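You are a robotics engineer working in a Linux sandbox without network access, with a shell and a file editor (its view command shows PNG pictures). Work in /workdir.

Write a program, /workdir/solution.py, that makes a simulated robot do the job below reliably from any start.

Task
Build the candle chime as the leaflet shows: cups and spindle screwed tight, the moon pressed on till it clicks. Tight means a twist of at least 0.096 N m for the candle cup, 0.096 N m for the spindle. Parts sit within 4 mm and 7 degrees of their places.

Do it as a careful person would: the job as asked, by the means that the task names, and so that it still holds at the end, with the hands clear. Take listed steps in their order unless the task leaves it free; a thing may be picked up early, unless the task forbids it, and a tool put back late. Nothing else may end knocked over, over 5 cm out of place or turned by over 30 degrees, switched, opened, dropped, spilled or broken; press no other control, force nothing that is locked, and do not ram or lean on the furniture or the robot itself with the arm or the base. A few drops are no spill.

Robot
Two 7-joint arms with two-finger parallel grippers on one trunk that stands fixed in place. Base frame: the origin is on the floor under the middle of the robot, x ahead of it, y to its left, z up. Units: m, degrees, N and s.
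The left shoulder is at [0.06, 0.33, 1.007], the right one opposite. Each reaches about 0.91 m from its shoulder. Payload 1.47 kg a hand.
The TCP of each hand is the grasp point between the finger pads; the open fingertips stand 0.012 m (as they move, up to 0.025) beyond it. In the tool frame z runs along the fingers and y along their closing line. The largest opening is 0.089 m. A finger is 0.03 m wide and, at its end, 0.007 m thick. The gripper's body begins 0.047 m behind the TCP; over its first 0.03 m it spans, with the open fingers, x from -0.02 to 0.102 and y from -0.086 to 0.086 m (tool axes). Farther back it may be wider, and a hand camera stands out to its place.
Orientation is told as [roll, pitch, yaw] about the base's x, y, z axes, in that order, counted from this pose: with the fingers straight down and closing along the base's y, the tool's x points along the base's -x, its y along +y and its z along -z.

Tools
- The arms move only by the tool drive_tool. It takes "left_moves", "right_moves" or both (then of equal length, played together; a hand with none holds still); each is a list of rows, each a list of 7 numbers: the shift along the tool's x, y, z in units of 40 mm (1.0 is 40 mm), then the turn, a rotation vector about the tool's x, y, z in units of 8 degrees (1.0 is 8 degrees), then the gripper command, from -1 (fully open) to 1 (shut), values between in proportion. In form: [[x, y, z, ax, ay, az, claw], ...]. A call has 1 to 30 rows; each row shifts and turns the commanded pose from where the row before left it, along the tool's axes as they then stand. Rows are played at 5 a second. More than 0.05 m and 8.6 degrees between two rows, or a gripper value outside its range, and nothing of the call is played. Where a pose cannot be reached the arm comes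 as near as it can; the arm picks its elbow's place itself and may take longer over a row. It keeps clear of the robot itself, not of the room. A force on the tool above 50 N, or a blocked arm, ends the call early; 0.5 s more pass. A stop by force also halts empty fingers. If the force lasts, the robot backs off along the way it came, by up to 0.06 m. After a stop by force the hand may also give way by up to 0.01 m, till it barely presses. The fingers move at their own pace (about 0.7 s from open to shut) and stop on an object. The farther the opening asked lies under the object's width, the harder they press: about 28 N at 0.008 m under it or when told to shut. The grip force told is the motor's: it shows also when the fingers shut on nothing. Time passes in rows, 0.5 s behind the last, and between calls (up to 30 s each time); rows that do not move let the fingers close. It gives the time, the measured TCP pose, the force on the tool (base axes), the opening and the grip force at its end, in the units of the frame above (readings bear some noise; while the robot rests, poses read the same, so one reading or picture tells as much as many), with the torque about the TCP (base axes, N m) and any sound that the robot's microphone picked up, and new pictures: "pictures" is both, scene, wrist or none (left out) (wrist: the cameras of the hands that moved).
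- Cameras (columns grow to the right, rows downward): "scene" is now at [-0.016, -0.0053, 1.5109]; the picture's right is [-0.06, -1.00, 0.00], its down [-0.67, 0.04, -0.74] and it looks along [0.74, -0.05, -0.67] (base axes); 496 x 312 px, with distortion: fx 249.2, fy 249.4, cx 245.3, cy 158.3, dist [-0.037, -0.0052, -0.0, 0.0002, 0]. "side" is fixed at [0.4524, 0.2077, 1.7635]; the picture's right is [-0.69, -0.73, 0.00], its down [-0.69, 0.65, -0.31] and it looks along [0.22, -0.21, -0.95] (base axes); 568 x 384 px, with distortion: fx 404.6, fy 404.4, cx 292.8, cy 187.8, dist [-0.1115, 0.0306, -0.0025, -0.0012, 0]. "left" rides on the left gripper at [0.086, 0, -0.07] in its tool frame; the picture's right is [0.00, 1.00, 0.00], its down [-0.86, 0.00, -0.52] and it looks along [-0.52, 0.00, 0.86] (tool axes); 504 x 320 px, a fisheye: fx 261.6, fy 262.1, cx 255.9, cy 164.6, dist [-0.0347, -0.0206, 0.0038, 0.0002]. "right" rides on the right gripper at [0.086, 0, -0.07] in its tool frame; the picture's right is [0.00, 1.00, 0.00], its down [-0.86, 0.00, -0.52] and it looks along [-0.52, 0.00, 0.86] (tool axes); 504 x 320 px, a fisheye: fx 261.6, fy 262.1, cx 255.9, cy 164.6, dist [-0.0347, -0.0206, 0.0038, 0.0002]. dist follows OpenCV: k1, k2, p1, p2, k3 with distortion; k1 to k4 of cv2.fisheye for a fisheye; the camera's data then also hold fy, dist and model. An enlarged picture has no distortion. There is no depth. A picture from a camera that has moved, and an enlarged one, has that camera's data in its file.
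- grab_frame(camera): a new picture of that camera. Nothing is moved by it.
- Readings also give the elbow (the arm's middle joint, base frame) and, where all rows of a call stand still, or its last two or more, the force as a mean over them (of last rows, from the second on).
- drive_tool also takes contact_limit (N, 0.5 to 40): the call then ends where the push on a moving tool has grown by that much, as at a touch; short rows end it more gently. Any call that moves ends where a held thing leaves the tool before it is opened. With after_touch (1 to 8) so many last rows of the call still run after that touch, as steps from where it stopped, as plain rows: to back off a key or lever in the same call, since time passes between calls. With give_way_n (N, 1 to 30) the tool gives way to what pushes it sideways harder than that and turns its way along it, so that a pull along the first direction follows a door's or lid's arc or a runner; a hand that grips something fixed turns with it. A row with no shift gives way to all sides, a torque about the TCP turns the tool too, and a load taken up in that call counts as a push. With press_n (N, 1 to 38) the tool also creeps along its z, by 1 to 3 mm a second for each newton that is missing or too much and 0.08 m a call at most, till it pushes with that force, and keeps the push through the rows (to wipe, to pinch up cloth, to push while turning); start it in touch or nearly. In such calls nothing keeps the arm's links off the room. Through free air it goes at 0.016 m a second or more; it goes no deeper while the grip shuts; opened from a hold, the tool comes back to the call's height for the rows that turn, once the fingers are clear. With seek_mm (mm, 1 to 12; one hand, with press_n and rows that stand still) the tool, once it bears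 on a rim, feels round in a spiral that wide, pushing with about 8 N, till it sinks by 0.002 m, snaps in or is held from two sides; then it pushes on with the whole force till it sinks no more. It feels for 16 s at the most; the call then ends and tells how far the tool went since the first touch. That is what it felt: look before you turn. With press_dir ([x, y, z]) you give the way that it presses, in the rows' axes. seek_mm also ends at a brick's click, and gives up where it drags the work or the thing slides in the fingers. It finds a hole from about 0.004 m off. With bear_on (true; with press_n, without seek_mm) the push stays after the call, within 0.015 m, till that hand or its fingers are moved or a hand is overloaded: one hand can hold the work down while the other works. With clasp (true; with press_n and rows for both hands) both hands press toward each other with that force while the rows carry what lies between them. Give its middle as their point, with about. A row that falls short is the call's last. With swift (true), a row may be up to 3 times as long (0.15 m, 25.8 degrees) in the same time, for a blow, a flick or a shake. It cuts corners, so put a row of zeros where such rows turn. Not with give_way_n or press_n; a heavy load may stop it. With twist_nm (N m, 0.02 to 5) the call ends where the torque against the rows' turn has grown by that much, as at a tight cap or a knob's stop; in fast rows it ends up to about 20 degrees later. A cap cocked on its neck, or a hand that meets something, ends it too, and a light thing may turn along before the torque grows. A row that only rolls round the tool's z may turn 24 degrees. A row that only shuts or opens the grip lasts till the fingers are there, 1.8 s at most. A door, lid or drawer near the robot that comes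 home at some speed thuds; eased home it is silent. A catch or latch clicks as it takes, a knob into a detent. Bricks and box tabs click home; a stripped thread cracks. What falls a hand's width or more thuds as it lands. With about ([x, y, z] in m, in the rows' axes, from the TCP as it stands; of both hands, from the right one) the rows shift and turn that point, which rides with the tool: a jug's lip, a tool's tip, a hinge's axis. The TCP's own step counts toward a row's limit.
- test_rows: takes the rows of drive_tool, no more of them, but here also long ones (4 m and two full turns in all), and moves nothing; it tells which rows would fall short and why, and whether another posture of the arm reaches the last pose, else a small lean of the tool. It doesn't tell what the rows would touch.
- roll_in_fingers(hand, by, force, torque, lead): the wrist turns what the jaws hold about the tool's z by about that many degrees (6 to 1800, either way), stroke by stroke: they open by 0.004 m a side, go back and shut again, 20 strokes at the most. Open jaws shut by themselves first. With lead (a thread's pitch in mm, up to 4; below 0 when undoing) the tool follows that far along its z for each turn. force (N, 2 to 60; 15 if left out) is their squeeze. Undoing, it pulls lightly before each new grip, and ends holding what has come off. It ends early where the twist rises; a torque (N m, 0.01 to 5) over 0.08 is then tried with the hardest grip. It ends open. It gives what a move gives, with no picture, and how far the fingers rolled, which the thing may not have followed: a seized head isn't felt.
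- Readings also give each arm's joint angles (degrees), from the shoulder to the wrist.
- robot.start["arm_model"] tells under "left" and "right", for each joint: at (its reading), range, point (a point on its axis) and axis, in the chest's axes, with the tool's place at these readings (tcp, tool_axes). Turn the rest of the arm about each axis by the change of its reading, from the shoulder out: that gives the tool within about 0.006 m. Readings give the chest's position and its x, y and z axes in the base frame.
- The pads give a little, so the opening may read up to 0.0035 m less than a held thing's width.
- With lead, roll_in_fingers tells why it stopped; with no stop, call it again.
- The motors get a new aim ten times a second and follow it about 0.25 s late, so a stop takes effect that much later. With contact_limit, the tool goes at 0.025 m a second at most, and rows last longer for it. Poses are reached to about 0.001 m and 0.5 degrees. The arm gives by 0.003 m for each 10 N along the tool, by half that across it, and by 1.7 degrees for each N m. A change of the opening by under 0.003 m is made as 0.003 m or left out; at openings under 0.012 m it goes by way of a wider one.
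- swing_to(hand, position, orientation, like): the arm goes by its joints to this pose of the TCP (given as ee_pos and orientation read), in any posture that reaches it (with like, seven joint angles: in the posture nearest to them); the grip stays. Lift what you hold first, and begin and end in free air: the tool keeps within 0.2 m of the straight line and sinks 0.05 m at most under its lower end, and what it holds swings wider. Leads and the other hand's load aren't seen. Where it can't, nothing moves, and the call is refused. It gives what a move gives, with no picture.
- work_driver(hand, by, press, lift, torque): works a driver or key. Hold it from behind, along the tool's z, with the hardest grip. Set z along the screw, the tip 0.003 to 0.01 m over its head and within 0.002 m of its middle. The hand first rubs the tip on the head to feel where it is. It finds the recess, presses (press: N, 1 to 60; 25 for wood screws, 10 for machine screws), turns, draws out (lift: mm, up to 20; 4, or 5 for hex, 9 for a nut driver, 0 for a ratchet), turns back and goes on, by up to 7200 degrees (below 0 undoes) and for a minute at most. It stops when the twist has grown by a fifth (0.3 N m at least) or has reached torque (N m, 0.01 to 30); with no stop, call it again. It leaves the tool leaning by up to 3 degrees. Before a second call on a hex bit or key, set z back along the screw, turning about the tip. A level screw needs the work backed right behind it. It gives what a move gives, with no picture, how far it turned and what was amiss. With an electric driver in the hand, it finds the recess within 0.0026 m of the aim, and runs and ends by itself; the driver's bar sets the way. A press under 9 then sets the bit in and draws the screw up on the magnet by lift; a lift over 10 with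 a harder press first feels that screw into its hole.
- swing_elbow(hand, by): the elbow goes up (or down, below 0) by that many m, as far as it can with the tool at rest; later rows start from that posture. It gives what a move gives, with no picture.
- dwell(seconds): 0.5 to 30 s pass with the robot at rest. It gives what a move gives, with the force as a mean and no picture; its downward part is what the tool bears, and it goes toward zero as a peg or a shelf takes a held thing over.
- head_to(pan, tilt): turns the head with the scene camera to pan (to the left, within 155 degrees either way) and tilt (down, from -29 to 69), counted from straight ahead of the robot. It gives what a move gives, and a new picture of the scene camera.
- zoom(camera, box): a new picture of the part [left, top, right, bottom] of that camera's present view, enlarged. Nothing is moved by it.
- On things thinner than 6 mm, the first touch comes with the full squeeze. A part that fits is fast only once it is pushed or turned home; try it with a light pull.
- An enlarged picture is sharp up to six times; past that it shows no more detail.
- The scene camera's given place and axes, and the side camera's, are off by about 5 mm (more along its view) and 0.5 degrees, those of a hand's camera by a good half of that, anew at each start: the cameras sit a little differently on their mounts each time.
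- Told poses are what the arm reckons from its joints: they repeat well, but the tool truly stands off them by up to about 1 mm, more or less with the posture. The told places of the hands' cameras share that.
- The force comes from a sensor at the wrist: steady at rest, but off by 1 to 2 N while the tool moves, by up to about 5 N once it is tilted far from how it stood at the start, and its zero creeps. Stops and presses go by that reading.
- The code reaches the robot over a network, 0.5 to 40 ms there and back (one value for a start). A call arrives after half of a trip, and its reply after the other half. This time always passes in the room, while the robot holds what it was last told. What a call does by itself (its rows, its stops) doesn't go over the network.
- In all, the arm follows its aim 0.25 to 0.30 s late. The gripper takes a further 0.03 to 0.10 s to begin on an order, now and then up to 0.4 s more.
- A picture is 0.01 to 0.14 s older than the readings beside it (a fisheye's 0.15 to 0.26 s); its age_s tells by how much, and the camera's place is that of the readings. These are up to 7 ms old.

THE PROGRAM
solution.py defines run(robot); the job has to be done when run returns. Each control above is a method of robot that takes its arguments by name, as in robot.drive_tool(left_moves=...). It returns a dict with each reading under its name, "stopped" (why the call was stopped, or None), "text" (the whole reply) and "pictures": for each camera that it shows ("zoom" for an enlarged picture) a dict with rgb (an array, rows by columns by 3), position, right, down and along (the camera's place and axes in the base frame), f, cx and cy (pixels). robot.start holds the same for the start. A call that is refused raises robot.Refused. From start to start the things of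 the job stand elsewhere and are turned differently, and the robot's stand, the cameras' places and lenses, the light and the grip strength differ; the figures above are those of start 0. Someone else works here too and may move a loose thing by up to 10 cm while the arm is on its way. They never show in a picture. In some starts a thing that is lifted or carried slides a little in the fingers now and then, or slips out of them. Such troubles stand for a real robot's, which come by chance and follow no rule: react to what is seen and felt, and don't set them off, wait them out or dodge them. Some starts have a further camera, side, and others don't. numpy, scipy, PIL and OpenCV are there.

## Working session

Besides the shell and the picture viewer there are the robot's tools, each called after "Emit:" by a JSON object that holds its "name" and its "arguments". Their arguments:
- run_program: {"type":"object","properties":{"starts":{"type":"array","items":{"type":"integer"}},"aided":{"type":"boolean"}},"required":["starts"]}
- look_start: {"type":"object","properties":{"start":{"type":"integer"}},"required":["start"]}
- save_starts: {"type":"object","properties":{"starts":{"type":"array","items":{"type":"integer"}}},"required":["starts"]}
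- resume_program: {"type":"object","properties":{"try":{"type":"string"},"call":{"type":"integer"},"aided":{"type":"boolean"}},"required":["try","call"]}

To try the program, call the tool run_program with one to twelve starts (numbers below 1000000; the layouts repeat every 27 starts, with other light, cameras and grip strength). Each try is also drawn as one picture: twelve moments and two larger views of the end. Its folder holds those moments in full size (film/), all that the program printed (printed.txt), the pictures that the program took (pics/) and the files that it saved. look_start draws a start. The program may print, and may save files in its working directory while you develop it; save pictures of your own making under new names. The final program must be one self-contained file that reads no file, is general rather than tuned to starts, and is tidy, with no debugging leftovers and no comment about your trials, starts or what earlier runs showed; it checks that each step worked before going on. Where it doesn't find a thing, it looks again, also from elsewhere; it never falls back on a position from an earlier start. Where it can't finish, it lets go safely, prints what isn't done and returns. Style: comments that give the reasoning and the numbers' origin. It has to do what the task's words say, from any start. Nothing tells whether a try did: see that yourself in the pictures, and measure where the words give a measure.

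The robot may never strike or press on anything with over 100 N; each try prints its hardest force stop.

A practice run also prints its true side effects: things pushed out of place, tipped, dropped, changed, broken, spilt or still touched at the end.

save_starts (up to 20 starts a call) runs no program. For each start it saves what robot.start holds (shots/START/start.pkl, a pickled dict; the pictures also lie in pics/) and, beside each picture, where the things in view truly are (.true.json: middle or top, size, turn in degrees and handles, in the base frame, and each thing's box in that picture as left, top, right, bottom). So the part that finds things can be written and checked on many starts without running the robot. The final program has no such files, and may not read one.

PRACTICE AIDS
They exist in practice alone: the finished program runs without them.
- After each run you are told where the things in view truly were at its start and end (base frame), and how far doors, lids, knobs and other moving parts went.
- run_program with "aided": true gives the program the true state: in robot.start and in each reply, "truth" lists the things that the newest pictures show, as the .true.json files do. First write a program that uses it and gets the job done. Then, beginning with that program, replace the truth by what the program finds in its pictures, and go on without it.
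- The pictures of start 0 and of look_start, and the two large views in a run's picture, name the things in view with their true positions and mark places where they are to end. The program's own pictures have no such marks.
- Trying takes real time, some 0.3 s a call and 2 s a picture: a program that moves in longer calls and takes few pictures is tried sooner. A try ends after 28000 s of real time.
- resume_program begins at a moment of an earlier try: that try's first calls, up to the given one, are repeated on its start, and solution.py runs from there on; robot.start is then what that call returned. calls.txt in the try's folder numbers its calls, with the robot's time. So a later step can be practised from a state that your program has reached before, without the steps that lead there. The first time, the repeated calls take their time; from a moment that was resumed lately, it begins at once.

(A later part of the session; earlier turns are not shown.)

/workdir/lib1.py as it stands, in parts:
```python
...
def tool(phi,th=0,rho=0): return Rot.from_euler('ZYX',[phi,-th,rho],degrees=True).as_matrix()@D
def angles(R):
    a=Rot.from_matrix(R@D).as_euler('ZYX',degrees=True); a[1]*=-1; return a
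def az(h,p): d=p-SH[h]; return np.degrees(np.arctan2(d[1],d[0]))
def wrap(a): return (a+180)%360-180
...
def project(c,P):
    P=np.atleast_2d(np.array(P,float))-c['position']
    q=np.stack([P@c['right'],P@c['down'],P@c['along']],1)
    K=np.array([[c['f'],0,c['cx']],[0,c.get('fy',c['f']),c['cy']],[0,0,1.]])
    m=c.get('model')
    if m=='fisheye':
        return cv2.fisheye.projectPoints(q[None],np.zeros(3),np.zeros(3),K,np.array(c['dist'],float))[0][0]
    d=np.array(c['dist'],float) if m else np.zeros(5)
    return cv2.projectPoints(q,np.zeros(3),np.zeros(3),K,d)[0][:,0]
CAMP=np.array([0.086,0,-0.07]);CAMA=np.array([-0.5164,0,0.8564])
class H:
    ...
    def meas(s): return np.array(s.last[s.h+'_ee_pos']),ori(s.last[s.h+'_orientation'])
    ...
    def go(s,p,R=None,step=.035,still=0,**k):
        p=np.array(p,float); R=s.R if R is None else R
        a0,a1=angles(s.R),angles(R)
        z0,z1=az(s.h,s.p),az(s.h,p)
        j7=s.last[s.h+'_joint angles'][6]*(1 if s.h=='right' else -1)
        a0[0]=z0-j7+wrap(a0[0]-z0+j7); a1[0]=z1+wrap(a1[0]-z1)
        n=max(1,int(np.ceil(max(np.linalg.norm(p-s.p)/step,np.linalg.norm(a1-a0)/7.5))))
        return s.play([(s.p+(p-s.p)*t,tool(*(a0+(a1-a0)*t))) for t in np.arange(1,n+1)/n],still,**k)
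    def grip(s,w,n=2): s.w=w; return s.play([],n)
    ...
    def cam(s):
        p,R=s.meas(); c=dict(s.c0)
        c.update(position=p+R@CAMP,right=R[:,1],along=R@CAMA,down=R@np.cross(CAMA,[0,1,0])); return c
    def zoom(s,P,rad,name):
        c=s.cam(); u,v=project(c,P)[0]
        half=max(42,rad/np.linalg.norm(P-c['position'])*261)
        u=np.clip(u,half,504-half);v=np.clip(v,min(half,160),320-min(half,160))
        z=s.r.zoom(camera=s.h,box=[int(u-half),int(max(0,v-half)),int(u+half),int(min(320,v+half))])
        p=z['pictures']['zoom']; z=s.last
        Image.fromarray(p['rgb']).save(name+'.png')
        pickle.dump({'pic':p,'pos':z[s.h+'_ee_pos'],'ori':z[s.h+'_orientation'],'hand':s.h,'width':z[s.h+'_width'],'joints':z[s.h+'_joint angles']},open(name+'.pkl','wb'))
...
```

```bash
cd /workdir; R=$(ls -d runs/*|tail -1); echo $R; cat $R/printed.txt | sed 's/np.float64//g'; cat > m180.py <<'E'
import sys
from PIL import Image
R,cols=sys.argv[1],int(sys.argv[2]); ns=sys.argv[3:]
o=Image.new('RGB',(504*cols,504*((len(ns)+cols-1)//cols)))
for k,n in enumerate(ns): o.paste(Image.open(f'{R}/{n}.png').rotate(180),(504*(k%cols),504*(k//cols)))
o.save('pics/m.png')
E
python3 m180.py $R 4 stud socket bell_side spindle_side star_side carrier_side bar_side cup_side column_side coltop_side candle_side vane_side
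```

```text
runs/008_start0
[31.4, 36.1, -9.7, 75.7, 6.2, 68.8, 171.2]
[21.5, 43.5, -0.3, 62.9, 0.1, 73.8, 111.4]
[28.7, 37.1, 2.6, 76.2, -22.4, 58.8, 70.9]
[2.5, 19.1, 23.4, 107.8, -9.4, 25.0, 0.1]
[7.5, 28.1, 16.8, 112.3, -15.9, 11.4, 5.0]
[4.9, 51.1, 36.1, 58.0, -19.5, 72.6, -56.7]
[8.8, 36.8, 38.3, 89.2, -47.2, 62.3, -86.6]
[16.6, 29.0, 31.1, 110.1, -73.8, 51.9, -64.7]
OFF right [ 0.7785 -0.0503  0.95  ] [ 0.7559 -0.0228  0.9504] None
OFF right [ 0.7785 -0.0503  0.8598] [ 0.7548 -0.0238  0.9504] None
OFF right [ 0.7447 -0.255   0.95  ] [ 0.7546 -0.0247  0.9503] None
OFF right [ 0.7447 -0.255   0.9157] [ 0.7551 -0.026   0.9503] None
OFF right [ 0.6027 -0.26    0.95  ] [ 0.7526 -0.0281  0.95  ] None
OFF right [ 0.6027 -0.26    0.8707] [ 0.7473 -0.0334  0.9479] None
OFF right [ 0.6047 -0.375   0.9557] [ 0.7351 -0.0593  0.949 ] None
[19.6, 49.4, 18.2, 55.0, -14.0, 77.4, 154.8]
REACH [ 0.6905 -0.0218  0.9187] 0.6650491790661854
OFF left [ 0.6905 -0.0218  0.9187] [ 0.6682 -0.0062  0.9142] None
[28.6, 62.4, 5.2, 29.4, -7.6, 90.6, 127.9]
[16.0, 25.4, 17.0, 98.0, -15.4, 28.2, 11.5]
REACH [ 0.68   -0.061   0.9187] 0.6524267853114595
[24.7, 69.1, 26.8, 20.2, -16.3, 86.7, -55.0]
[36.8, 29.4, 6.5, 97.4, -34.4, 43.1, -103.3]
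OFF left [0.4823 0.1353 0.95  ] [0.4754 0.1322 0.9489] None
OFF left [0.7547 0.2    0.98  ] [0.6899 0.1273 0.9792] None
OFF left [0.7547 0.2    0.8867] [0.6897 0.1283 0.9781] None
```

View /workdir/pics/m.png

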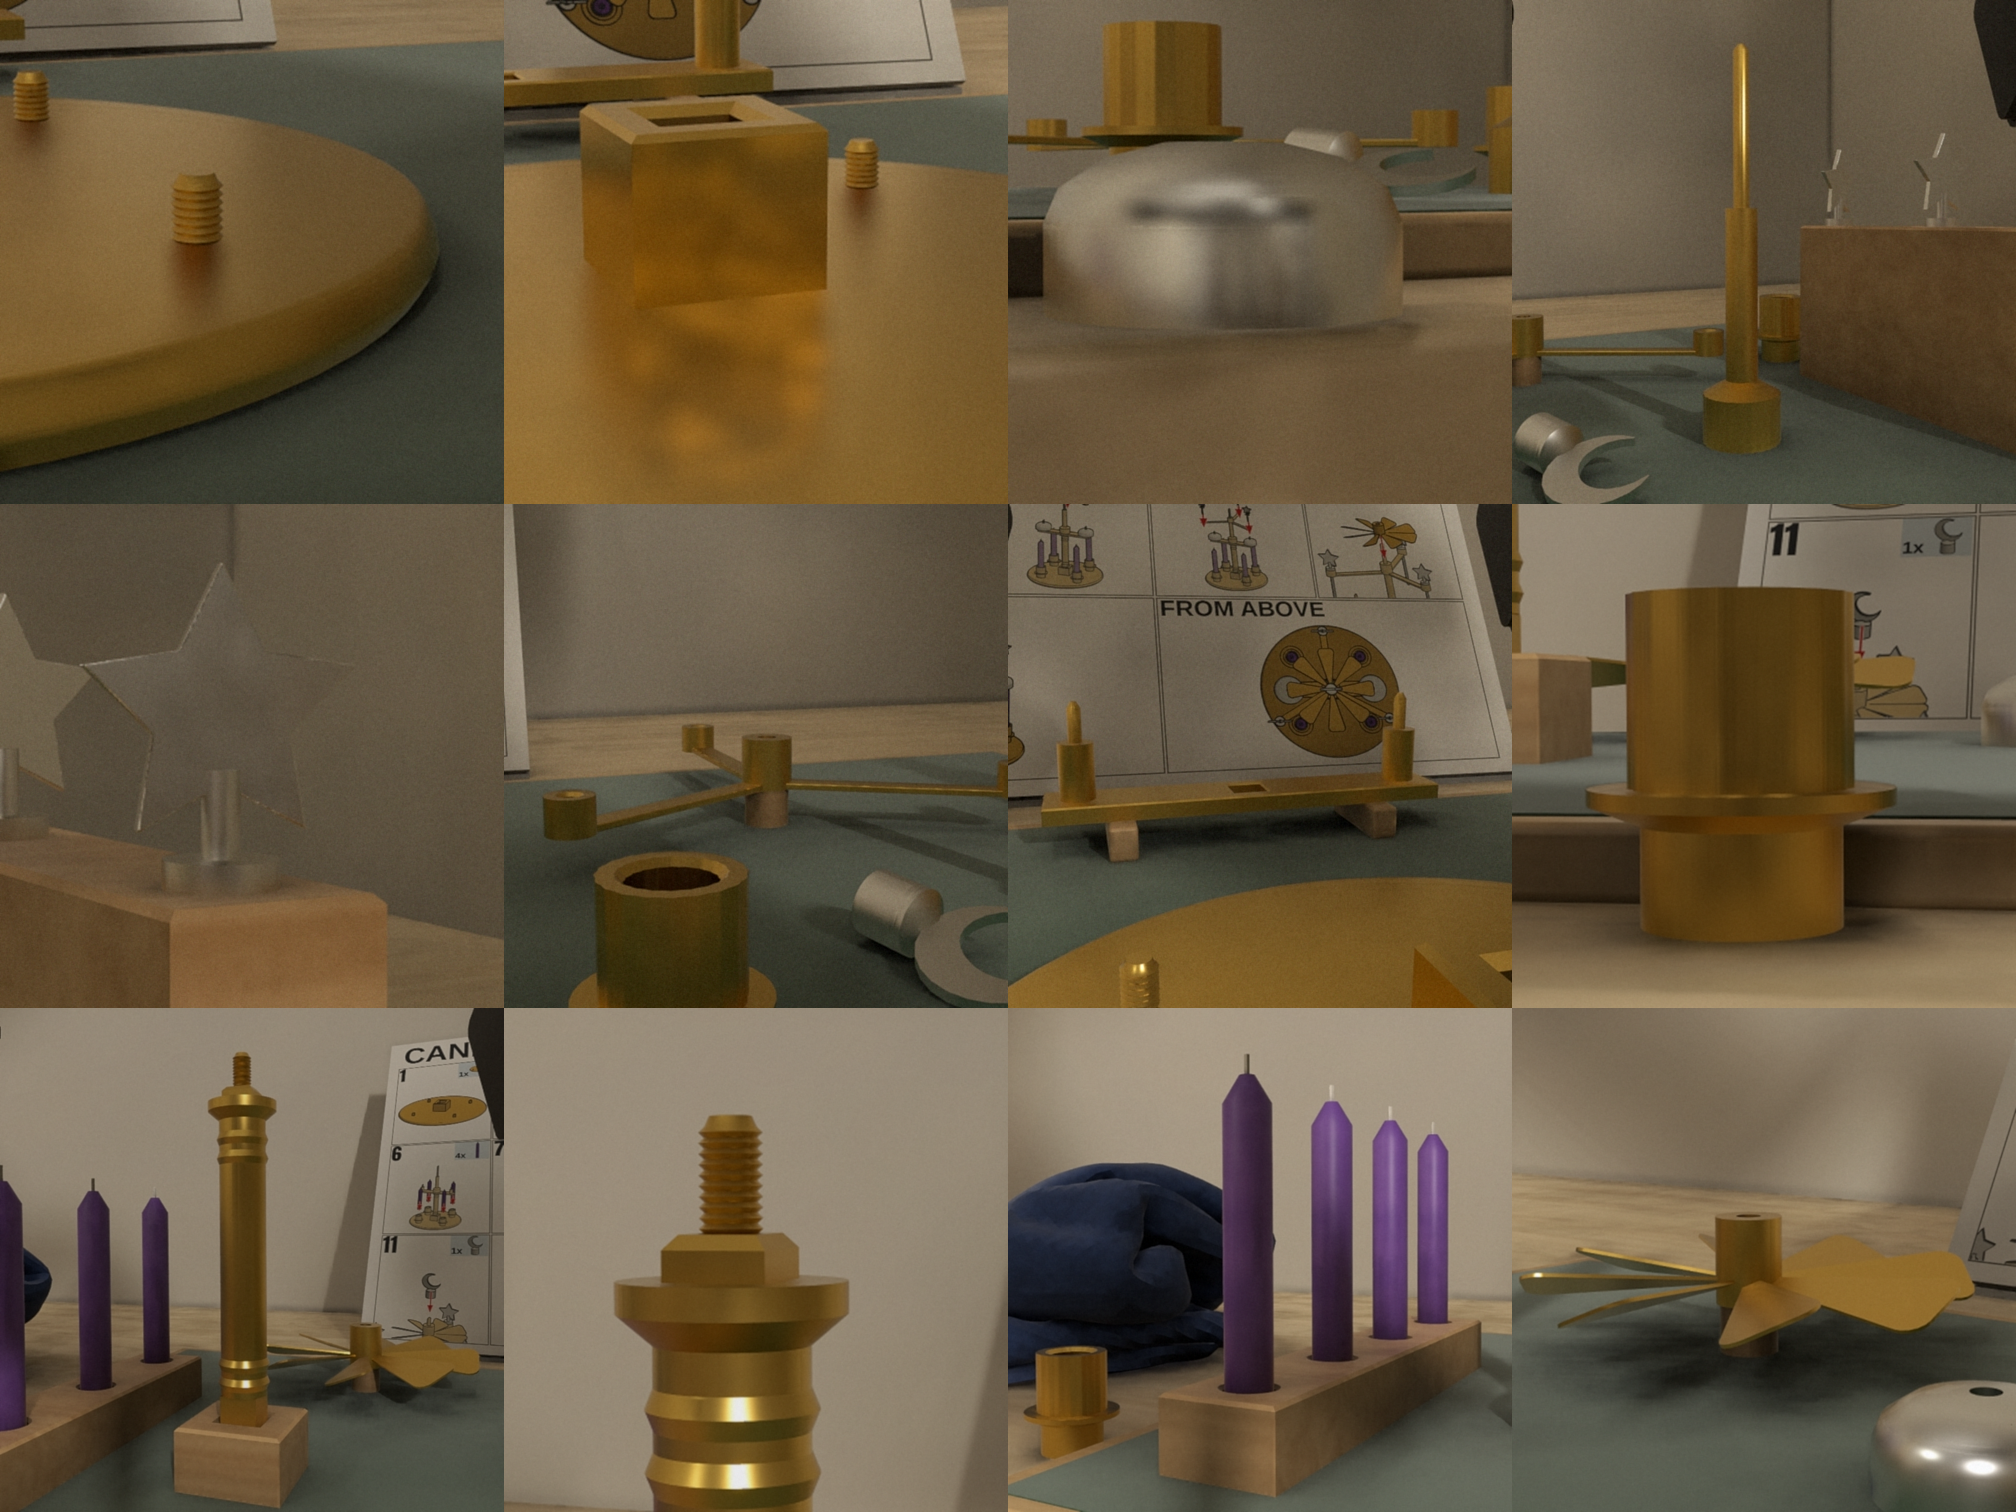

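```bash
cd /workdir
cat > geo.py <<'E'
import numpy as np, cv2
from scipy.spatial.transform import Rotation as Rot
np.set_printoptions(precision=4,suppress=True,linewidth=150)
MM=1e-3
def pose(p=(0,0,0),R=np.eye(3)):
    T=np.eye(4);T[:3,:3]=R;T[:3,3]=p;return T
def rot(axes,*deg): return Rot.from_euler(axes,deg if len(deg)>1 else deg[0],degrees=True).as_matrix()
def apply(T,P): return P@T[:3,:3].T+T[:3,3]
def unit(v): return v/(np.linalg.norm(v,axis=-1,keepdims=True)+1e-12)
def lathe(profile,at=(0,0),n=36):
    a=np.arange(n)*2*np.pi/n
    return np.array([np.c_[at[0]+r*np.cos(a),at[1]+r*np.sin(a),np.full(n,z)] for r,z in profile])
def block(profile,at=(0,0)):
    return np.array([[(at[0]+i*x,at[1]+j*y,z) for i,j in((1,1),(-1,1),(-1,-1),(1,-1))] for x,y,z in profile],float)
def square(profile): return block([(r,r,z) for r,z in profile])
def box(x,y,z0,z1,at=(0,0)): return block([(0,0,z0),(x,y,z0),(x,y,z1),(0,0,z1)],at)
class Mesh:
    def __init__(s,*lofts,step=1.0):
        tris,pts,tan,n1,n2,ln=[],[],[],[],[],[]
        for V in lofts:
            V=V*MM; W=np.roll(V,-1,1)
            a,b,c,d=V[:-1],W[:-1],W[1:],V[1:]
            N=np.cross(c-a,d-b)
            if (N*(a+b+c+d-4*V.mean((0,1)))).sum()<0: N=-N; b,d=d,b
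            tris+=[np.stack([a,b,c],2).reshape(-1,3,3),np.stack([a,c,d],2).reshape(-1,3,3)]
            N=unit(N)
            for p,q,f,g in((V[1:-1],W[1:-1],N[:-1],N[1:]),(V[:-1],V[1:],np.roll(N,1,1),N)):
                p,q,f,g=(x.reshape(-1,3) for x in(p,q,f,g))
                L=np.linalg.norm(q-p,axis=1); k=np.ceil(L/(step*MM)-1e-6).astype(int)*((f*g).sum(1)<.9999)
                i=np.repeat(np.arange(len(k)),k); t=(np.arange(len(i))-np.repeat(np.cumsum(k)-k,k)+.5)/k[i]
                pts.append(p[i]+(q-p)[i]*t[:,None]);tan.append((q-p)[i]/k[i,None]);n1.append(f[i]);n2.append(g[i])
        s.tris,s.pts,s.tan,s.n1,s.n2=map(np.concatenate,(tris,pts,tan,n1,n2))
        s.tris=s.tris[np.linalg.norm(np.cross(s.tris[:,1]-s.tris[:,0],s.tris[:,2]-s.tris[:,0]),axis=1)>1e-12]
        s.sharp=(s.n1*s.n2).sum(1)<.87
    def edges(s,eye):
        ray=eye-s.pts; f1=(s.n1*ray).sum(1)>0; f2=(s.n2*ray).sum(1)>0
        return np.flatnonzero((f1!=f2)|(s.sharp&f1))
class View:
    def __init__(s,pic,fix=np.eye(4)):
        s.rgb=pic['rgb'];s.f=pic['f'];s.c=np.array([pic['cx'],pic['cy']])
        s.told=pose(pic['position'],Rot.from_matrix(np.c_[pic['right'],pic['down'],pic['along']]).as_matrix())
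        s.T=s.told@fix
        s.img=cv2.GaussianBlur(np.log(s.rgb.astype(np.float32)+25),(0,0),1.0)
    def pix(s,P,T=None):
        T=s.T if T is None else T
        q=(P-T[:3,3])@T[:3,:3]
        return q[...,:2]/np.maximum(q[...,2:],1e-3)*s.f+s.c
    def ray(s,uv):
        uv=np.array(uv,float)
        return np.concatenate([(uv-s.c)/s.f,np.ones(uv.shape[:-1]+(1,))],-1)@s.T[:3,:3].T
    def inside(s,uv,m=3): return ((uv>m)&(uv<np.array(s.rgb.shape[1::-1])-1-m)).all(-1)
    def hidden(s,P,tris,slack=.6*MM):
        eye=s.T[:3,3]; t=tris-eye; d=P-eye; dist=np.linalg.norm(d,axis=1); d=d/dist[:,None]
        N=np.cross(t[:,1]-t[:,0],t[:,2]-t[:,0]); h=(N*t[:,0]).sum(1); t,N,h=t[h<0],N[h<0],h[h<0]
        hit=np.ones((len(P),len(t)),bool)
        for k in range(3): hit&=d@unit(np.cross(t[:,k],t[:,k-1])).T>-1e-7
        i,j=np.nonzero(hit); out=np.zeros(len(P),bool)
        nd=(d[i]*N[j]).sum(1); gap=dist[i]-h[j]/np.minimum(nd,-1e-15)
        out[i[(gap>slack)&(gap*-nd>.05*MM*np.linalg.norm(N[j],axis=1))]]=True
        return out
    def outline(s,mesh,T,others=(),most=500):
        i=mesh.edges(apply(np.linalg.inv(T),s.T[:3,3]))
        P=apply(T,mesh.pts[i]); uv=s.pix(P); t=s.pix(apply(T,mesh.pts[i]+mesh.tan[i]))-uv
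        L=np.linalg.norm(t,axis=1)*s.inside(uv); c=np.cumsum(L)
        if not len(c) or c[-1]<10: return np.zeros((0,3)),np.zeros((0,2))
        k=np.unique(np.searchsorted(c,np.arange(1,c[-1],max(2,c[-1]/most))))
        k=k[~s.hidden(P[k],np.concatenate([apply(T,mesh.tris),*others]))]
        return mesh.pts[i[k]],unit(t[k])@[[0,1],[-1,0]]
    def steps(s,uv,n,reach):
        k=np.arange(-reach-2,reach+3); t=n@[[0,-1],[1,0]]
        g=(uv[:,None]+n[:,None]*k[:,None]).astype(np.float32)
        prof=sum(cv2.remap(s.img,g+(t[:,None]*o).astype(np.float32),None,cv2.INTER_LINEAR,borderMode=cv2.BORDER_REPLICATE) for o in(-2,0,2))/3
        e=np.linalg.norm(prof[:,2:]-prof[:,:-2],axis=2)/2
        a,b,c=e[:,:-2],e[:,1:-1],e[:,2:]
        peak=(b>a)&(b>=c)
        at=k[2:-2]+np.where(peak,(a-c)/np.minimum(2*(a-2*b+c),-1e-9),0)
        return at,peak*b**2/(b**2+.04**2)
def shift(x): return pose(x[:3],Rot.from_rotvec(x[3:6]).as_matrix())
def settle(pix,items,x,sigma,widths,x0=None):
    """items: (view,pts,normals); pix(x,k)->pixels"""
    x=np.array(x,float); x0=x.copy() if x0 is None else x0; sigma=np.array(sigma,float); free=np.flatnonzero(sigma>0)
    uv=[pix(x,k) for k in range(len(items))]
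    m=[v.steps(u,n,int(2.5*widths[0])+1) for (v,_,n),u in zip(items,uv)]
    at,st=np.concatenate([a for a,_ in m]),np.concatenate([b for _,b in m]); n=np.concatenate([i[2] for i in items]); uv=np.concatenate(uv)
    def off(x): return ((np.concatenate([pix(x,k) for k in range(len(items))])-uv)*n).sum(1)
    J=np.stack([off(x+np.eye(len(x))[j]*1e-5)/1e-5*sigma[j] for j in free],1)
    y0=(x0-x)[free]/sigma[free]; y=np.zeros(len(free))
    for w in widths:
        for _ in range(3):
            r=at-(J@y)[:,None]; g=st*np.exp(-.5*(r/w)**2); g/=g.sum(1,keepdims=True)+.15
            a=g.sum(1); H=(J.T*a)@J/(4*w*w)+np.eye(len(y))
            y+=np.linalg.solve(H,J.T@(g*r).sum(1)/(4*w*w)+y0-y)
    x[free]+=y*sigma[free]
    r=at-(J@y)[:,None]
    return x,(st*np.exp(-.5*(r/1.2)**2)).max(1),np.sqrt(np.diag(np.linalg.inv(H)))*sigma[free]
def draw(v,items,sc=1):
    im=cv2.resize(np.clip(v.rgb*1.3,0,255).astype(np.uint8),None,fx=sc,fy=sc,interpolation=cv2.INTER_CUBIC)
    for mesh,T,*o in items:
        P,n=v.outline(mesh,T,o,700)
        for u in v.pix(apply(T,P)): 
            x,y=np.round((u+.5)*sc-.5).astype(int); im[y:y+1,x:x+1]=(0,255,255)
    return im[::-1,::-1]
def sheet(ims,cols,out='pics/m.png'):
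    H=max(i.shape[0] for i in ims);W=max(i.shape[1] for i in ims)
    o=np.zeros((H*((len(ims)+cols-1)//cols),W*cols,3),np.uint8)
    for k,i in enumerate(ims): o[k//cols*H:k//cols*H+i.shape[0],k%cols*W:k%cols*W+i.shape[1]]=i
    cv2.imwrite(out,o[...,::-1])
E
cat > t1.py <<'E'
from geo import *
import pickle
R='runs/008_start0/'
def V(n): return View(pickle.load(open(R+n+'.pkl','rb'))['pic'])
ims=[]
for n in ['baseR0','baseR1','baseR3','baseR5','baseL0','baseL2']:
    v=V(n); g=(np.arange(400)-200)*.0005
    P=np.stack(np.broadcast_arrays(0.68-g[:,None],-0.04-g[None,:],0.757),-1)
    im=cv2.remap(v.rgb,v.pix(P).astype(np.float32),None,cv2.INTER_LINEAR)
    im[::40,:]=255;im[:,::40]=255
    ims.append(im)
sheet(ims,3)
E
python3 t1.py
```

```text
(no output)
```

View /workdir/pics/m.png

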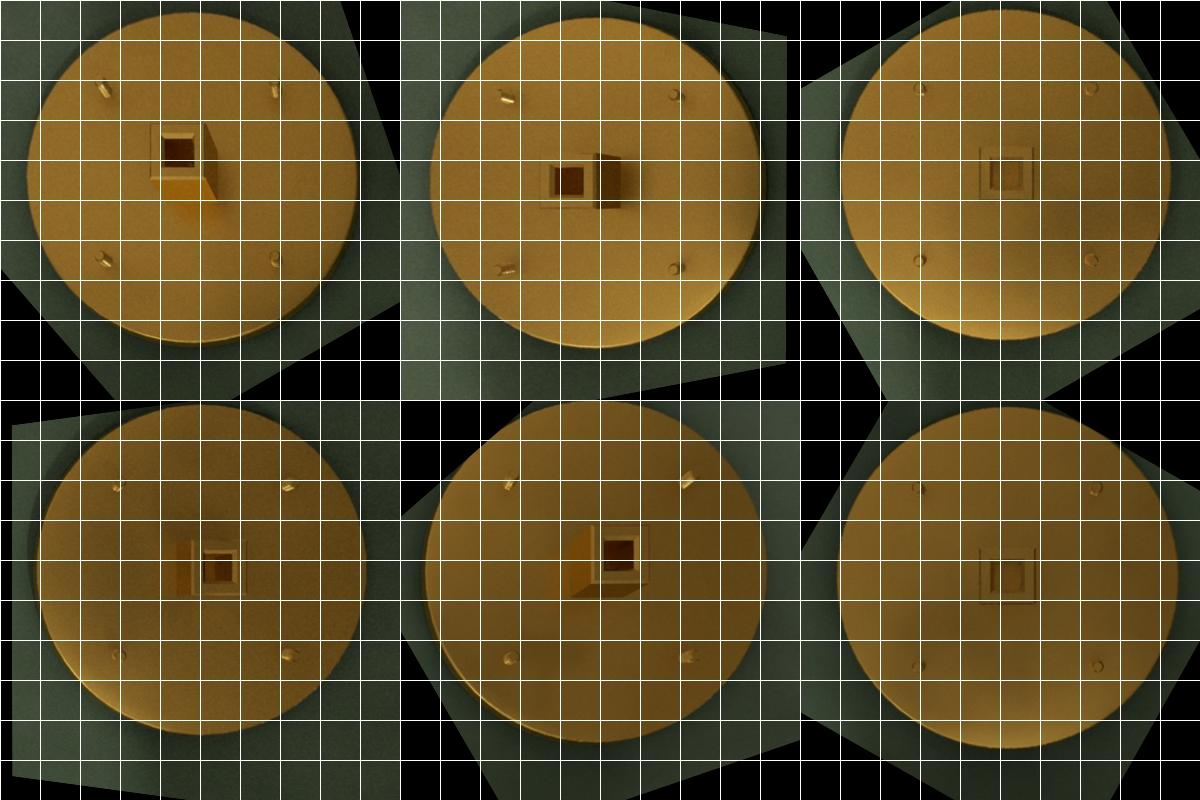

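```bash
cd /workdir; cat > dimfit.py <<'E'
from geo import *
import pickle
def load(R,n): return pickle.load(open(R+n+'.pkl','rb'))
def dimfit(make,dims,T,views,fixes,groups,sig_pose,sig_fix=0,sig_view=0,sig_dim=1.,sched=((8,5,3),(4,2.5,1.5),(2,1.2,.8),(1.2,.8)),fixed=(),verbose=True):
    """make(**dims)->Mesh ; views list; groups[k] = key in fixes"""
    keys=[k for k in dims if k not in fixed]; gs=list(fixes)
    nv=len(views)
    x=np.r_[np.zeros(6),[dims[k] for k in keys],np.zeros(6*len(gs)),np.zeros(3*nv)]; x0=x.copy()
    sig=np.r_[sig_pose,np.ones(len(keys))*sig_dim,np.tile(np.r_[[.003]*3,[.006]*3]*sig_fix,len(gs)),np.ones(3*nv)*sig_view]
    o1=6+len(keys); o2=o1+6*len(gs)
    def camT(x,k):
        g=gs.index(groups[k]); return pose(x[o2+3*k:o2+3*k+3])@views[k].told@fixes[groups[k]]@shift(x[o1+6*g:o1+6*g+6])
    def Tof(x): return pose(T[:3,3]+x[:3],Rot.from_rotvec(x[3:6]).as_matrix()@T[:3,:3])
    for widths in sched:
        cur={**dims,**dict(zip(keys,x[6:o1]))}; m=make(**cur); dm=[]
        for k in keys:
            for e in(1e-4,-1e-4):
                m2=make(**{**cur,k:cur[k]+e})
                if len(m2.pts)==len(m.pts): dm.append((m2.pts-m.pts)/e);break
            else: print('topology',k); dm.append(0*m.pts)
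        dm=np.array(dm).reshape(len(keys),len(m.pts),3); items=[];ds=[]
        from scipy.spatial import cKDTree
        tr=cKDTree(m.pts)
        for k,v in enumerate(views):
            v.T=camT(x,k); P,n=v.outline(m,Tof(x),getattr(v,'occ',()),900); items.append((v,P,n)); ds.append(dm[:,tr.query(P)[1]])
        xs=x.copy()
        def pix(x,k): return views[k].pix(apply(Tof(x),items[k][1]+np.tensordot(x[6:o1]-xs[6:o1],ds[k],1)),camT(x,k))
        x,sc,sd=settle(pix,items,x,sig,widths,x0)
    cur={**dims,**dict(zip(keys,x[6:o1]))}
    for k,v in enumerate(views): v.T=camT(x,k)
    nf={g:fixes[g]@shift(x[o1+6*i:o1+6*i+6]) for i,g in enumerate(gs)}
    if verbose:
        print('score %.2f'%sc.mean(),'pos',Tof(x)[:3,3],'rot',Rot.from_matrix(Tof(x)[:3,:3]).as_euler('ZYX',degrees=True).round(2),{k:round(float(v),2) for k,v in cur.items()})
        if sig_fix: print({g:np.r_[f[:3,3]*1e3,np.degrees(Rot.from_matrix(f[:3,:3]).as_rotvec())].round(2) for g,f in nf.items()})
        if sig_view: print('view off',(x[o2:].reshape(-1,3)*1e3).round(2).tolist())
    return cur,Tof(x),nf
E
cat > t1.py <<'E'
from dimfit import *
R='runs/008_start0/'
def base(r=83,h=8,rb=2,s=42.43,sr=2.5,sh=7.5,q=13,qh=20,qc=1,hi=6.5,hc=1.5):
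    L=[lathe([(0,0),(r-1,0),(r,1),(r,h-rb),(r-.12*rb,h-.53*rb),(r-.5*rb,h-.14*rb),(r-rb,h),(0,h)],n=120),
       square([(q,h),(q,h+qh-qc),(q-qc,h+qh),(hi+hc,h+qh),(hi,h+qh-hc),(hi,h),(0,h)])]
    L+=[lathe([(sr,h),(sr,h+sh-.8),(sr-.6,h+sh),(0,h+sh)],(i*s,j*s),18) for i in(1,-1) for j in(1,-1)]
    return Mesh(*L)
names=['baseR%d'%k for k in range(8)]+['baseL%d'%k for k in range(5)]
ds=[load(R,n) for n in names]; vs=[View(d['pic']) for d in ds]; gr=[d['hand'] for d in ds]
fx={'left':np.eye(4),'right':np.eye(4)}
dims=dict(r=83,h=8,rb=2,s=42.43,sr=2.5,sh=7.5,q=12.5,qh=20,qc=1,hi=6.5,hc=1.5)
T=pose([.692,-.04,.749])
dims,T,fx=dimfit(base,dims,T,vs,fx,gr,[.005,.005,.002,0,0,.02],1,0,sched=((14,10,8),(8,5,3),(4,2.5,1.5)),fixed=list(dims)[1:])
for n in ('stud','socket'):
    vs.append(View(load(R,n)['pic']));gr.append('right')
dims,T,fx=dimfit(base,dims,T,vs,fx,gr,[.005,.005,.002,0,0,.02],1,.0005,sched=((8,5,3),(8,5,3),(4,2.5,1.5),(2,1.2,.8),(1.2,.8)))
pickle.dump(fx,open(R+'fix.pk','wb'))
m=base(**dims)
sheet([draw(vs[k],[(m,T)]) for k in(0,5,7,9,13,14)],3)
E
time python3 t1.py
```

```text
score 0.59 pos [ 0.6922 -0.0396  0.7495] rot [-0.02  0.    0.  ] {'r': 83.83, 'h': 8.0, 'rb': 2.0, 's': 42.43, 'sr': 2.5, 'sh': 7.5, 'q': 12.5, 'qh': 20.0, 'qc': 1.0, 'hi': 6.5, 'hc': 1.5}
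{'left': array([ 0.43,  1.3 ,  7.65,  0.07, -0.69, -0.27]), 'right': array([-2.44, -0.54, -2.62,  0.13, -0.16,  0.35])}
score 0.81 pos [ 0.6922 -0.0397  0.7492] rot [0.09 0.   0.  ] {'r': 83.65, 'h': 8.08, 'rb': -0.01, 's': 42.77, 'sr': 2.69, 'sh': 6.35, 'q': 13.0, 'qh': 21.59, 'qc': -0.01, 'hi': 6.45, 'hc': 1.32}
{'left': array([-1.64,  2.76,  5.48,  0.31, -0.24,  0.12]), 'right': array([-2.93,  0.58, -4.6 ,  0.3 , -0.08, -0.05])}
view off [[0.12, -0.26, 0.04], [-0.04, -0.6, -0.46], [-0.08, -0.7, -0.11], [-0.17, -0.48, -0.53], [0.1, -0.27, -0.05], [-0.05, -0.17, 0.07], [0.05, -0.33, 0.33], [-0.56, -0.13, 0.37], [-0.28, 0.59, -0.12], [-0.09, 0.69, 1.16], [0.47, 0.74, -0.53], [0.05, 0.26, -0.22], [0.74, 0.99, 0.14], [0.37, -0.29, -0.08], [-0.63, -0.04, 0.01]]
real	0m2.277s
user	0m4.056s
sys	0m0.144s
```

View /workdir/pics/m.png

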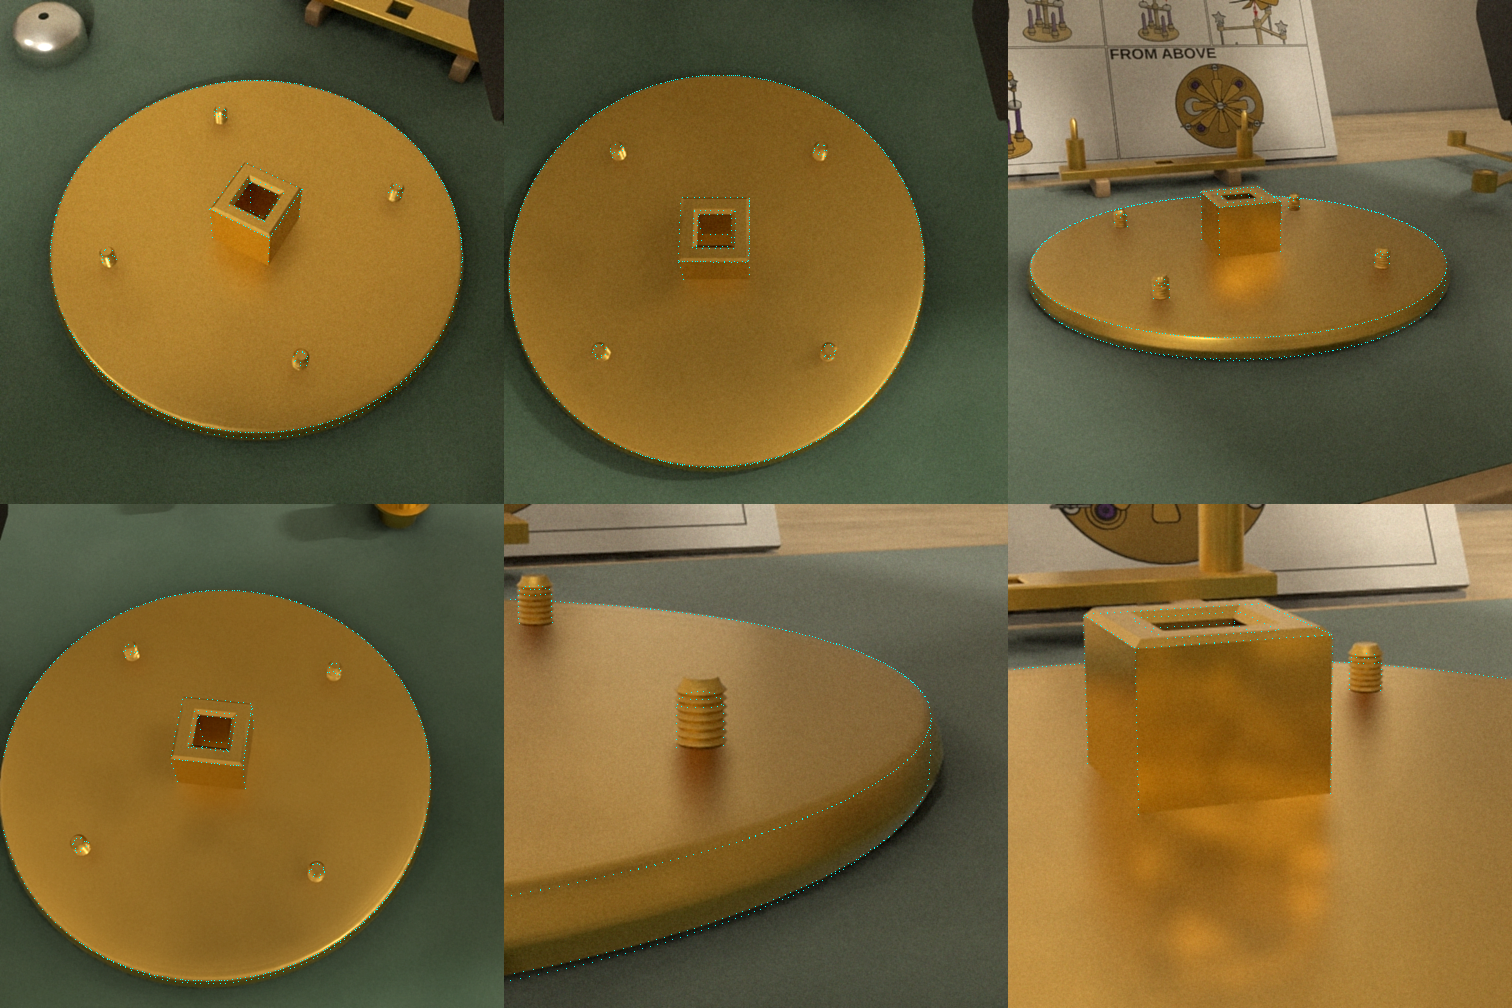

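```bash
cd /workdir; cat >> lib1.py <<'E'
class Kin:
    def __init__(s,start,h):
        m=start['arm_model'][h]; s.h=h
        s.at=np.radians(m['at']); s.pt=np.array(m['point'])+start['chest position']; ax=np.array(m['axis']); s.ax=ax/np.linalg.norm(ax,axis=1)[:,None]
        s.K=np.array([np.cross(np.eye(3),a) for a in s.ax]); s.K2=s.K@s.K
        s.p=np.array(m['tcp'])+start['chest position']; s.R=Rot.from_matrix(np.array(m['tool_axes']).T).as_matrix()
        s.lim=np.radians(m['range']); s.side=1 if h=='right' else -1
    def fk(s,q):
        d=q-s.at; E=np.eye(3)+np.sin(d)[:,None,None]*s.K+(1-np.cos(d))[:,None,None]*s.K2
        R=np.eye(3);t=np.zeros(3);P=np.zeros((7,3));A=np.zeros((7,3))
        for i in range(7):
            P[i]=R@s.pt[i]+t;A[i]=R@s.ax[i];R=R@E[i];t=P[i]-R@s.pt[i]
        return R@s.p+t,R@s.R,P,A
    def ik(s,p,R):
        z=az(s.h,p-.247*R[:,2]); phi=angles(R)[0]
        home=np.radians([s.side*z,25,0,90,0,60,s.side*wrap(z-phi)]); q=home.copy()
        pull=np.array([0,0,1,0,.3,0,0])
        for it in range(40):
            pp,RR,P,A=s.fk(q); e=np.r_[p-pp,.3*Rot.from_matrix(R@RR.T).as_rotvec()]
            J=np.r_[np.cross(A,pp-P).T,.3*A.T]; Ji=J.T@np.linalg.inv(J@J.T+1e-4*np.eye(6))
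            dq=Ji@e+(it<25)*.5*(np.eye(7)-Ji@J)@(-pull*q)
            q=np.clip(q+dq*min(1,.4/np.abs(dq).max()),*s.lim.T)
        return np.degrees(q),np.linalg.norm(e)
def swing(s,p,R):
    if not hasattr(s,'k'): s.k=Kin(s.r.start,s.h)
    p=np.array(p,float); q,e=s.k.ik(p,R); t0=s.last['t']
    s.last=s.r.swing_to(hand=s.h,position=list(map(float,p)),orientation=list(map(float,Rot.from_matrix(R@R0).as_euler('xyz',degrees=True))),like=list(map(float,q)))
    s.p,s.R=p,R
    print('swing',q.round(0),'%.4f'%e,s.last[s.h+'_joint angles'],(s.meas()[0]-p).round(4),s.last['stopped'],round(s.last['t']-t0,1))
H.swing=swing
def shot2(s,P,rad,dist,phi,th,name,z=1.0):
    R=tool(phi,th); p=np.array(P)-R@(CAMP+CAMA*dist)
    if s.p[2]<z-.01: s.go([*s.p[:2],z])
    s.swing([*p[:2],max(z,p[2])],R); s.go(p,still=4); s.zoom(np.array(P),rad,name)
H.shot2=shot2
E
cat > ex.py <<'E'
def run(robot):
    L,R=H(robot,'left'),H(robot,'right')
    L.swing([0.45,0.35,1.05],tool(0))
    R.shot2([0.837,-0.04,0.776],.07,.2,10,40,'bar_top')
    R.shot2([0.782,-0.255,0.77],.08,.25,0,31,'carrier_top')
    R.shot2([0.64,-0.245,0.755],.03,.22,0,25,'moon_top')
    R.shot2([0.635,-0.19,0.765],.02,.2,0,15,'cup_top')
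    R.shot2([0.513,-0.139,0.75],.02,.2,20,10,'bell_top')
    R.shot2([0.642,-0.375,0.82],.09,.24,0,20,'strk_top')
    R.shot2([0.642,-0.375,0.82],.02,.16,0,20,'star_top')
    R.shot2([0.642,-0.375,0.81],.09,.26,90,-10,'strk_side')
    R.shot2([0.66,-0.3,0.81],.07,.24,-90,0,'spindle_top')
    R.swing([0.45,-0.35,1.05],tool(0))
    L.shot2([0.792,0.2,0.771],.06,.22,-10,31,'vane_top')
    L.shot2([0.662,0.27,0.80],.11,.28,0,20,'rack_top')
    L.shot2([0.662,0.27,0.80],.11,.3,-90,0,'rack_side')
    # own fingers against the table
    L.swing([0.55,0.1,1.05],tool(0))
    for w in (.089,.06,.04,.022,.012,0):
        L.grip(w,6); L.zoom(L.p,.06,'fing%d'%(w*1000))
    L.swing([0.45,0.10,1.05],tool(120,-58)); L.grip(.089)
    c=L.cam(); P=c['position']+c['along']*.3
    for phi in (30,120):
        R.swing(P-[0,0,.05],tool(phi))
        for w in (.089,.04,.012):
            R.grip(w,6); L.last=R.last; L.zoom(P,.11,'grip%d_%d'%(phi,w*1000)); print(R.last['right_ee_pos'],R.last['right_orientation'],R.last['right_width'])
E
cat lib1.py ex.py > solution.py
```

```text
(no output)
```

Emit:
{"name": "run_program", "arguments": {"starts": [0], "aided": true}}

```text
start 0: the program ran to its end; ended at 105 s after 77 calls; force stops 0; side effects: none; picture: runs/009_start0/film.png
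truly, at the start (base frame, m): chime candle middle [0.587, 0.29, 0.798], turned -90.0 degrees; chime candle middle [0.637, 0.29, 0.798], turned -90.0 degrees; chime candle middle [0.687, 0.29, 0.798], turned -90.0 degrees; chime candle middle [0.737, 0.29, 0.798], turned -90.0 degrees; chime column middle [0.667, 0.22, 0.819], turned -90.0 degrees; bell bar middle [0.837, -0.04, 0.776], turned -90.0 degrees; dome bell middle [0.742, 0.109, 0.757], turned -17.0 degrees; dome bell middle [0.513, -0.139, 0.748], turned 46.0 degrees; star carrier middle [0.782, -0.255, 0.769], turned -90.0 degrees; star striker middle [0.582, -0.375, 0.8], turned -105.0 degrees; star striker middle [0.642, -0.375, 0.8], turned -85.0 degrees; star striker middle [0.702, -0.375, 0.8], turned -65.0 degrees; vane wheel middle [0.792, 0.2, 0.771], turned -90.0 degrees; candle cup middle [0.6, 0.361, 0.755], turned 58.0 degrees; candle cup middle [0.526, 0.143, 0.755], turned -19.0 degrees; candle cup middle [0.748, -0.374, 0.764], turned 23.0 degrees
truly, at the end (base frame, m): chime candle middle [0.587, 0.29, 0.798], turned -90.0 degrees; chime candle middle [0.637, 0.29, 0.798], turned -90.0 degrees; chime candle middle [0.687, 0.29, 0.798], turned -90.0 degrees; chime candle middle [0.737, 0.29, 0.798], turned -90.0 degrees; chime column middle [0.667, 0.22, 0.819], turned -90.0 degrees; bell bar middle [0.837, -0.04, 0.776], turned -90.0 degrees; dome bell middle [0.742, 0.109, 0.757], turned -17.0 degrees; dome bell middle [0.513, -0.139, 0.748], turned 46.0 degrees; star carrier middle [0.782, -0.255, 0.769], turned -90.0 degrees; star striker middle [0.582, -0.375, 0.8], turned -105.0 degrees; star striker middle [0.642, -0.375, 0.8], turned -85.0 degrees; star striker middle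 [0.702, -0.375, 0.8], turned -65.0 degrees; vane wheel middle [0.792, 0.2, 0.771], turned -90.0 degrees; candle cup middle [0.6, 0.361, 0.755], turned 58.0 degrees; candle cup middle [0.526, 0.143, 0.755], turned -19.0 degrees; candle cup middle [0.748, -0.374, 0.764], turned 23.0 degrees
, -1.2, 120.8, -0.5, 76.4, -2.5] [ 0.0001 -0.0001  0.0002] None 3.8
swing [ 25.  37.  -4.  76. -12.  28.  22.] 0.0000 [25.8, 37.3, -4.9, 76.0, -11.5, 28.0, 21.2] [ 0.0002 -0.0003  0.0006] None 7.8
swing [ 8. 22. -1. 95. -6. 32. 11.] 0.0000 [7.8, 21.6, -1.0, 95.8, -5.8, 31.5, 11.0] [ 0.0004  0.0007 -0.0005] None 1.1
swing [ 10.   1.  -0. 120.  -7.  35.  15.] 0.0000 [10.0, 0.4, -0.3, 120.3, -7.3, 34.7, 14.9] [-0.0007  0.     -0.0004] None 1.4
swing [ 15.  10.  -0. 104.  -5.  52.  18.] 0.0000 [12.4, 9.8, 2.8, 104.0, -5.7, 51.6, 18.2] [ 0.0002 -0.001  -0.0001] None 1.8
swing [ 23.  -4.   0. 119.  -1.  55.   3.] 0.0000 [18.2, -4.4, 4.8, 119.3, -0.2, 55.0, 2.9] [-0.0001  0.0007  0.0001] None 1.1
swing [ -5.   5.   0. 112.   3.  43.  -7.] 0.0000 [3.0, 5.1, -8.2, 112.3, 3.4, 42.9, -7.0] [ 0.0001 -0.0007 -0.0003] None 1.5
swing [ -5.   2.   0. 116.   3.  42.  -7.] 0.0000 [2.9, 2.2, -8.1, 115.8, 2.9, 42.2, -6.8] [ 0.0002 -0.0002 -0.0004] None 0.8
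swing [  8.  22.  -1.  83. -10.  76. -81.] 0.0000 [4.8, 22.2, 2.4, 82.7, -11.0, 76.5, -80.3] [0.     0.0002 0.    ] None 2.2
swing [-1. 25.  0. 78.  0. 77. 89.] 0.0000 [0.0, 25.5, -1.0, 77.6, 0.5, 77.0, 88.9] [0.0001 0.0006 0.    ] None 4.0
swing [ -3. -17.  -0. 121.   0.  76.  -3.] 0.0000 [-3.4, -17.4, 0.4, 121.2, 0.2, 76.0, -3.1] [-0.0001 -0.0004 -0.0007] None 2.7
swing [10. 25. -0. 91. -0. 33.  0.] 0.0000 [9.8, 25.0, 0.4, 90.6, -1.0, 33.4, 0.9] [ 0.0001 -0.0002  0.    ] None 52.7
swing [  7.  10.  -0. 105.  -3.  44.   8.] 0.0000 [8.9, 10.4, -2.6, 105.4, -2.3, 44.3, 7.5] [-0.0002 -0.0012  0.0001] None 1.7
swing [ 12.  29.  -0.  72.  -0.  79. -78.] 0.0000 [11.1, 29.1, 1.5, 72.1, -0.6, 78.7, -77.5] [ 0.0003 -0.0006  0.    ] None 2.4
swing [25. 12. -0. 88. -0. 80. 25.] 0.0000 [25.4, 12.3, -0.3, 88.1, 0.1, 79.5, 25.0] [-0.0001  0.0001 -0.0003] None 2.8
swing [ 36. -30. -11. 149.  71.  27.  87.] 0.0000 [35.6, -29.8, -11.1, 149.3, 71.7, 26.6, 86.0] [ 0.0004  0.0003 -0.0002] None 2.3
swing [28. 16.  0. 98.  0. 66. -2.] 0.0000 [27.0, 16.4, 1.5, 97.5, -0.5, 66.1, -1.4] [-0.0004  0.0014 -0.0006] None 35.6
[0.5486, -0.0697, 0.9587] [0.1, 0.0, -150.0] 0.0887
[0.5486, -0.0696, 0.9587] [0.1, 0.0, -150.0] 0.0396
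[0.5486, -0.0696, 0.9587] [0.1, 0.0, -150.0] 0.0115
swing [ 28.  16.   0.  98.   0.  66. -92.] 0.0000 [25.1, 16.2, 3.4, 97.8, -1.0, 65.9, -91.2] [ 0.     -0.0003 -0.0003] None 2.6
[0.548, -0.0694, 0.9588] [0.1, 0.0, -60.0] 0.0884
[0.548, -0.0694, 0.9588] [0.1, 0.0, -60.0] 0.0403
[0.548, -0.0694, 0.9588] [0.1, 0.0, -60.0] 0.0124
```

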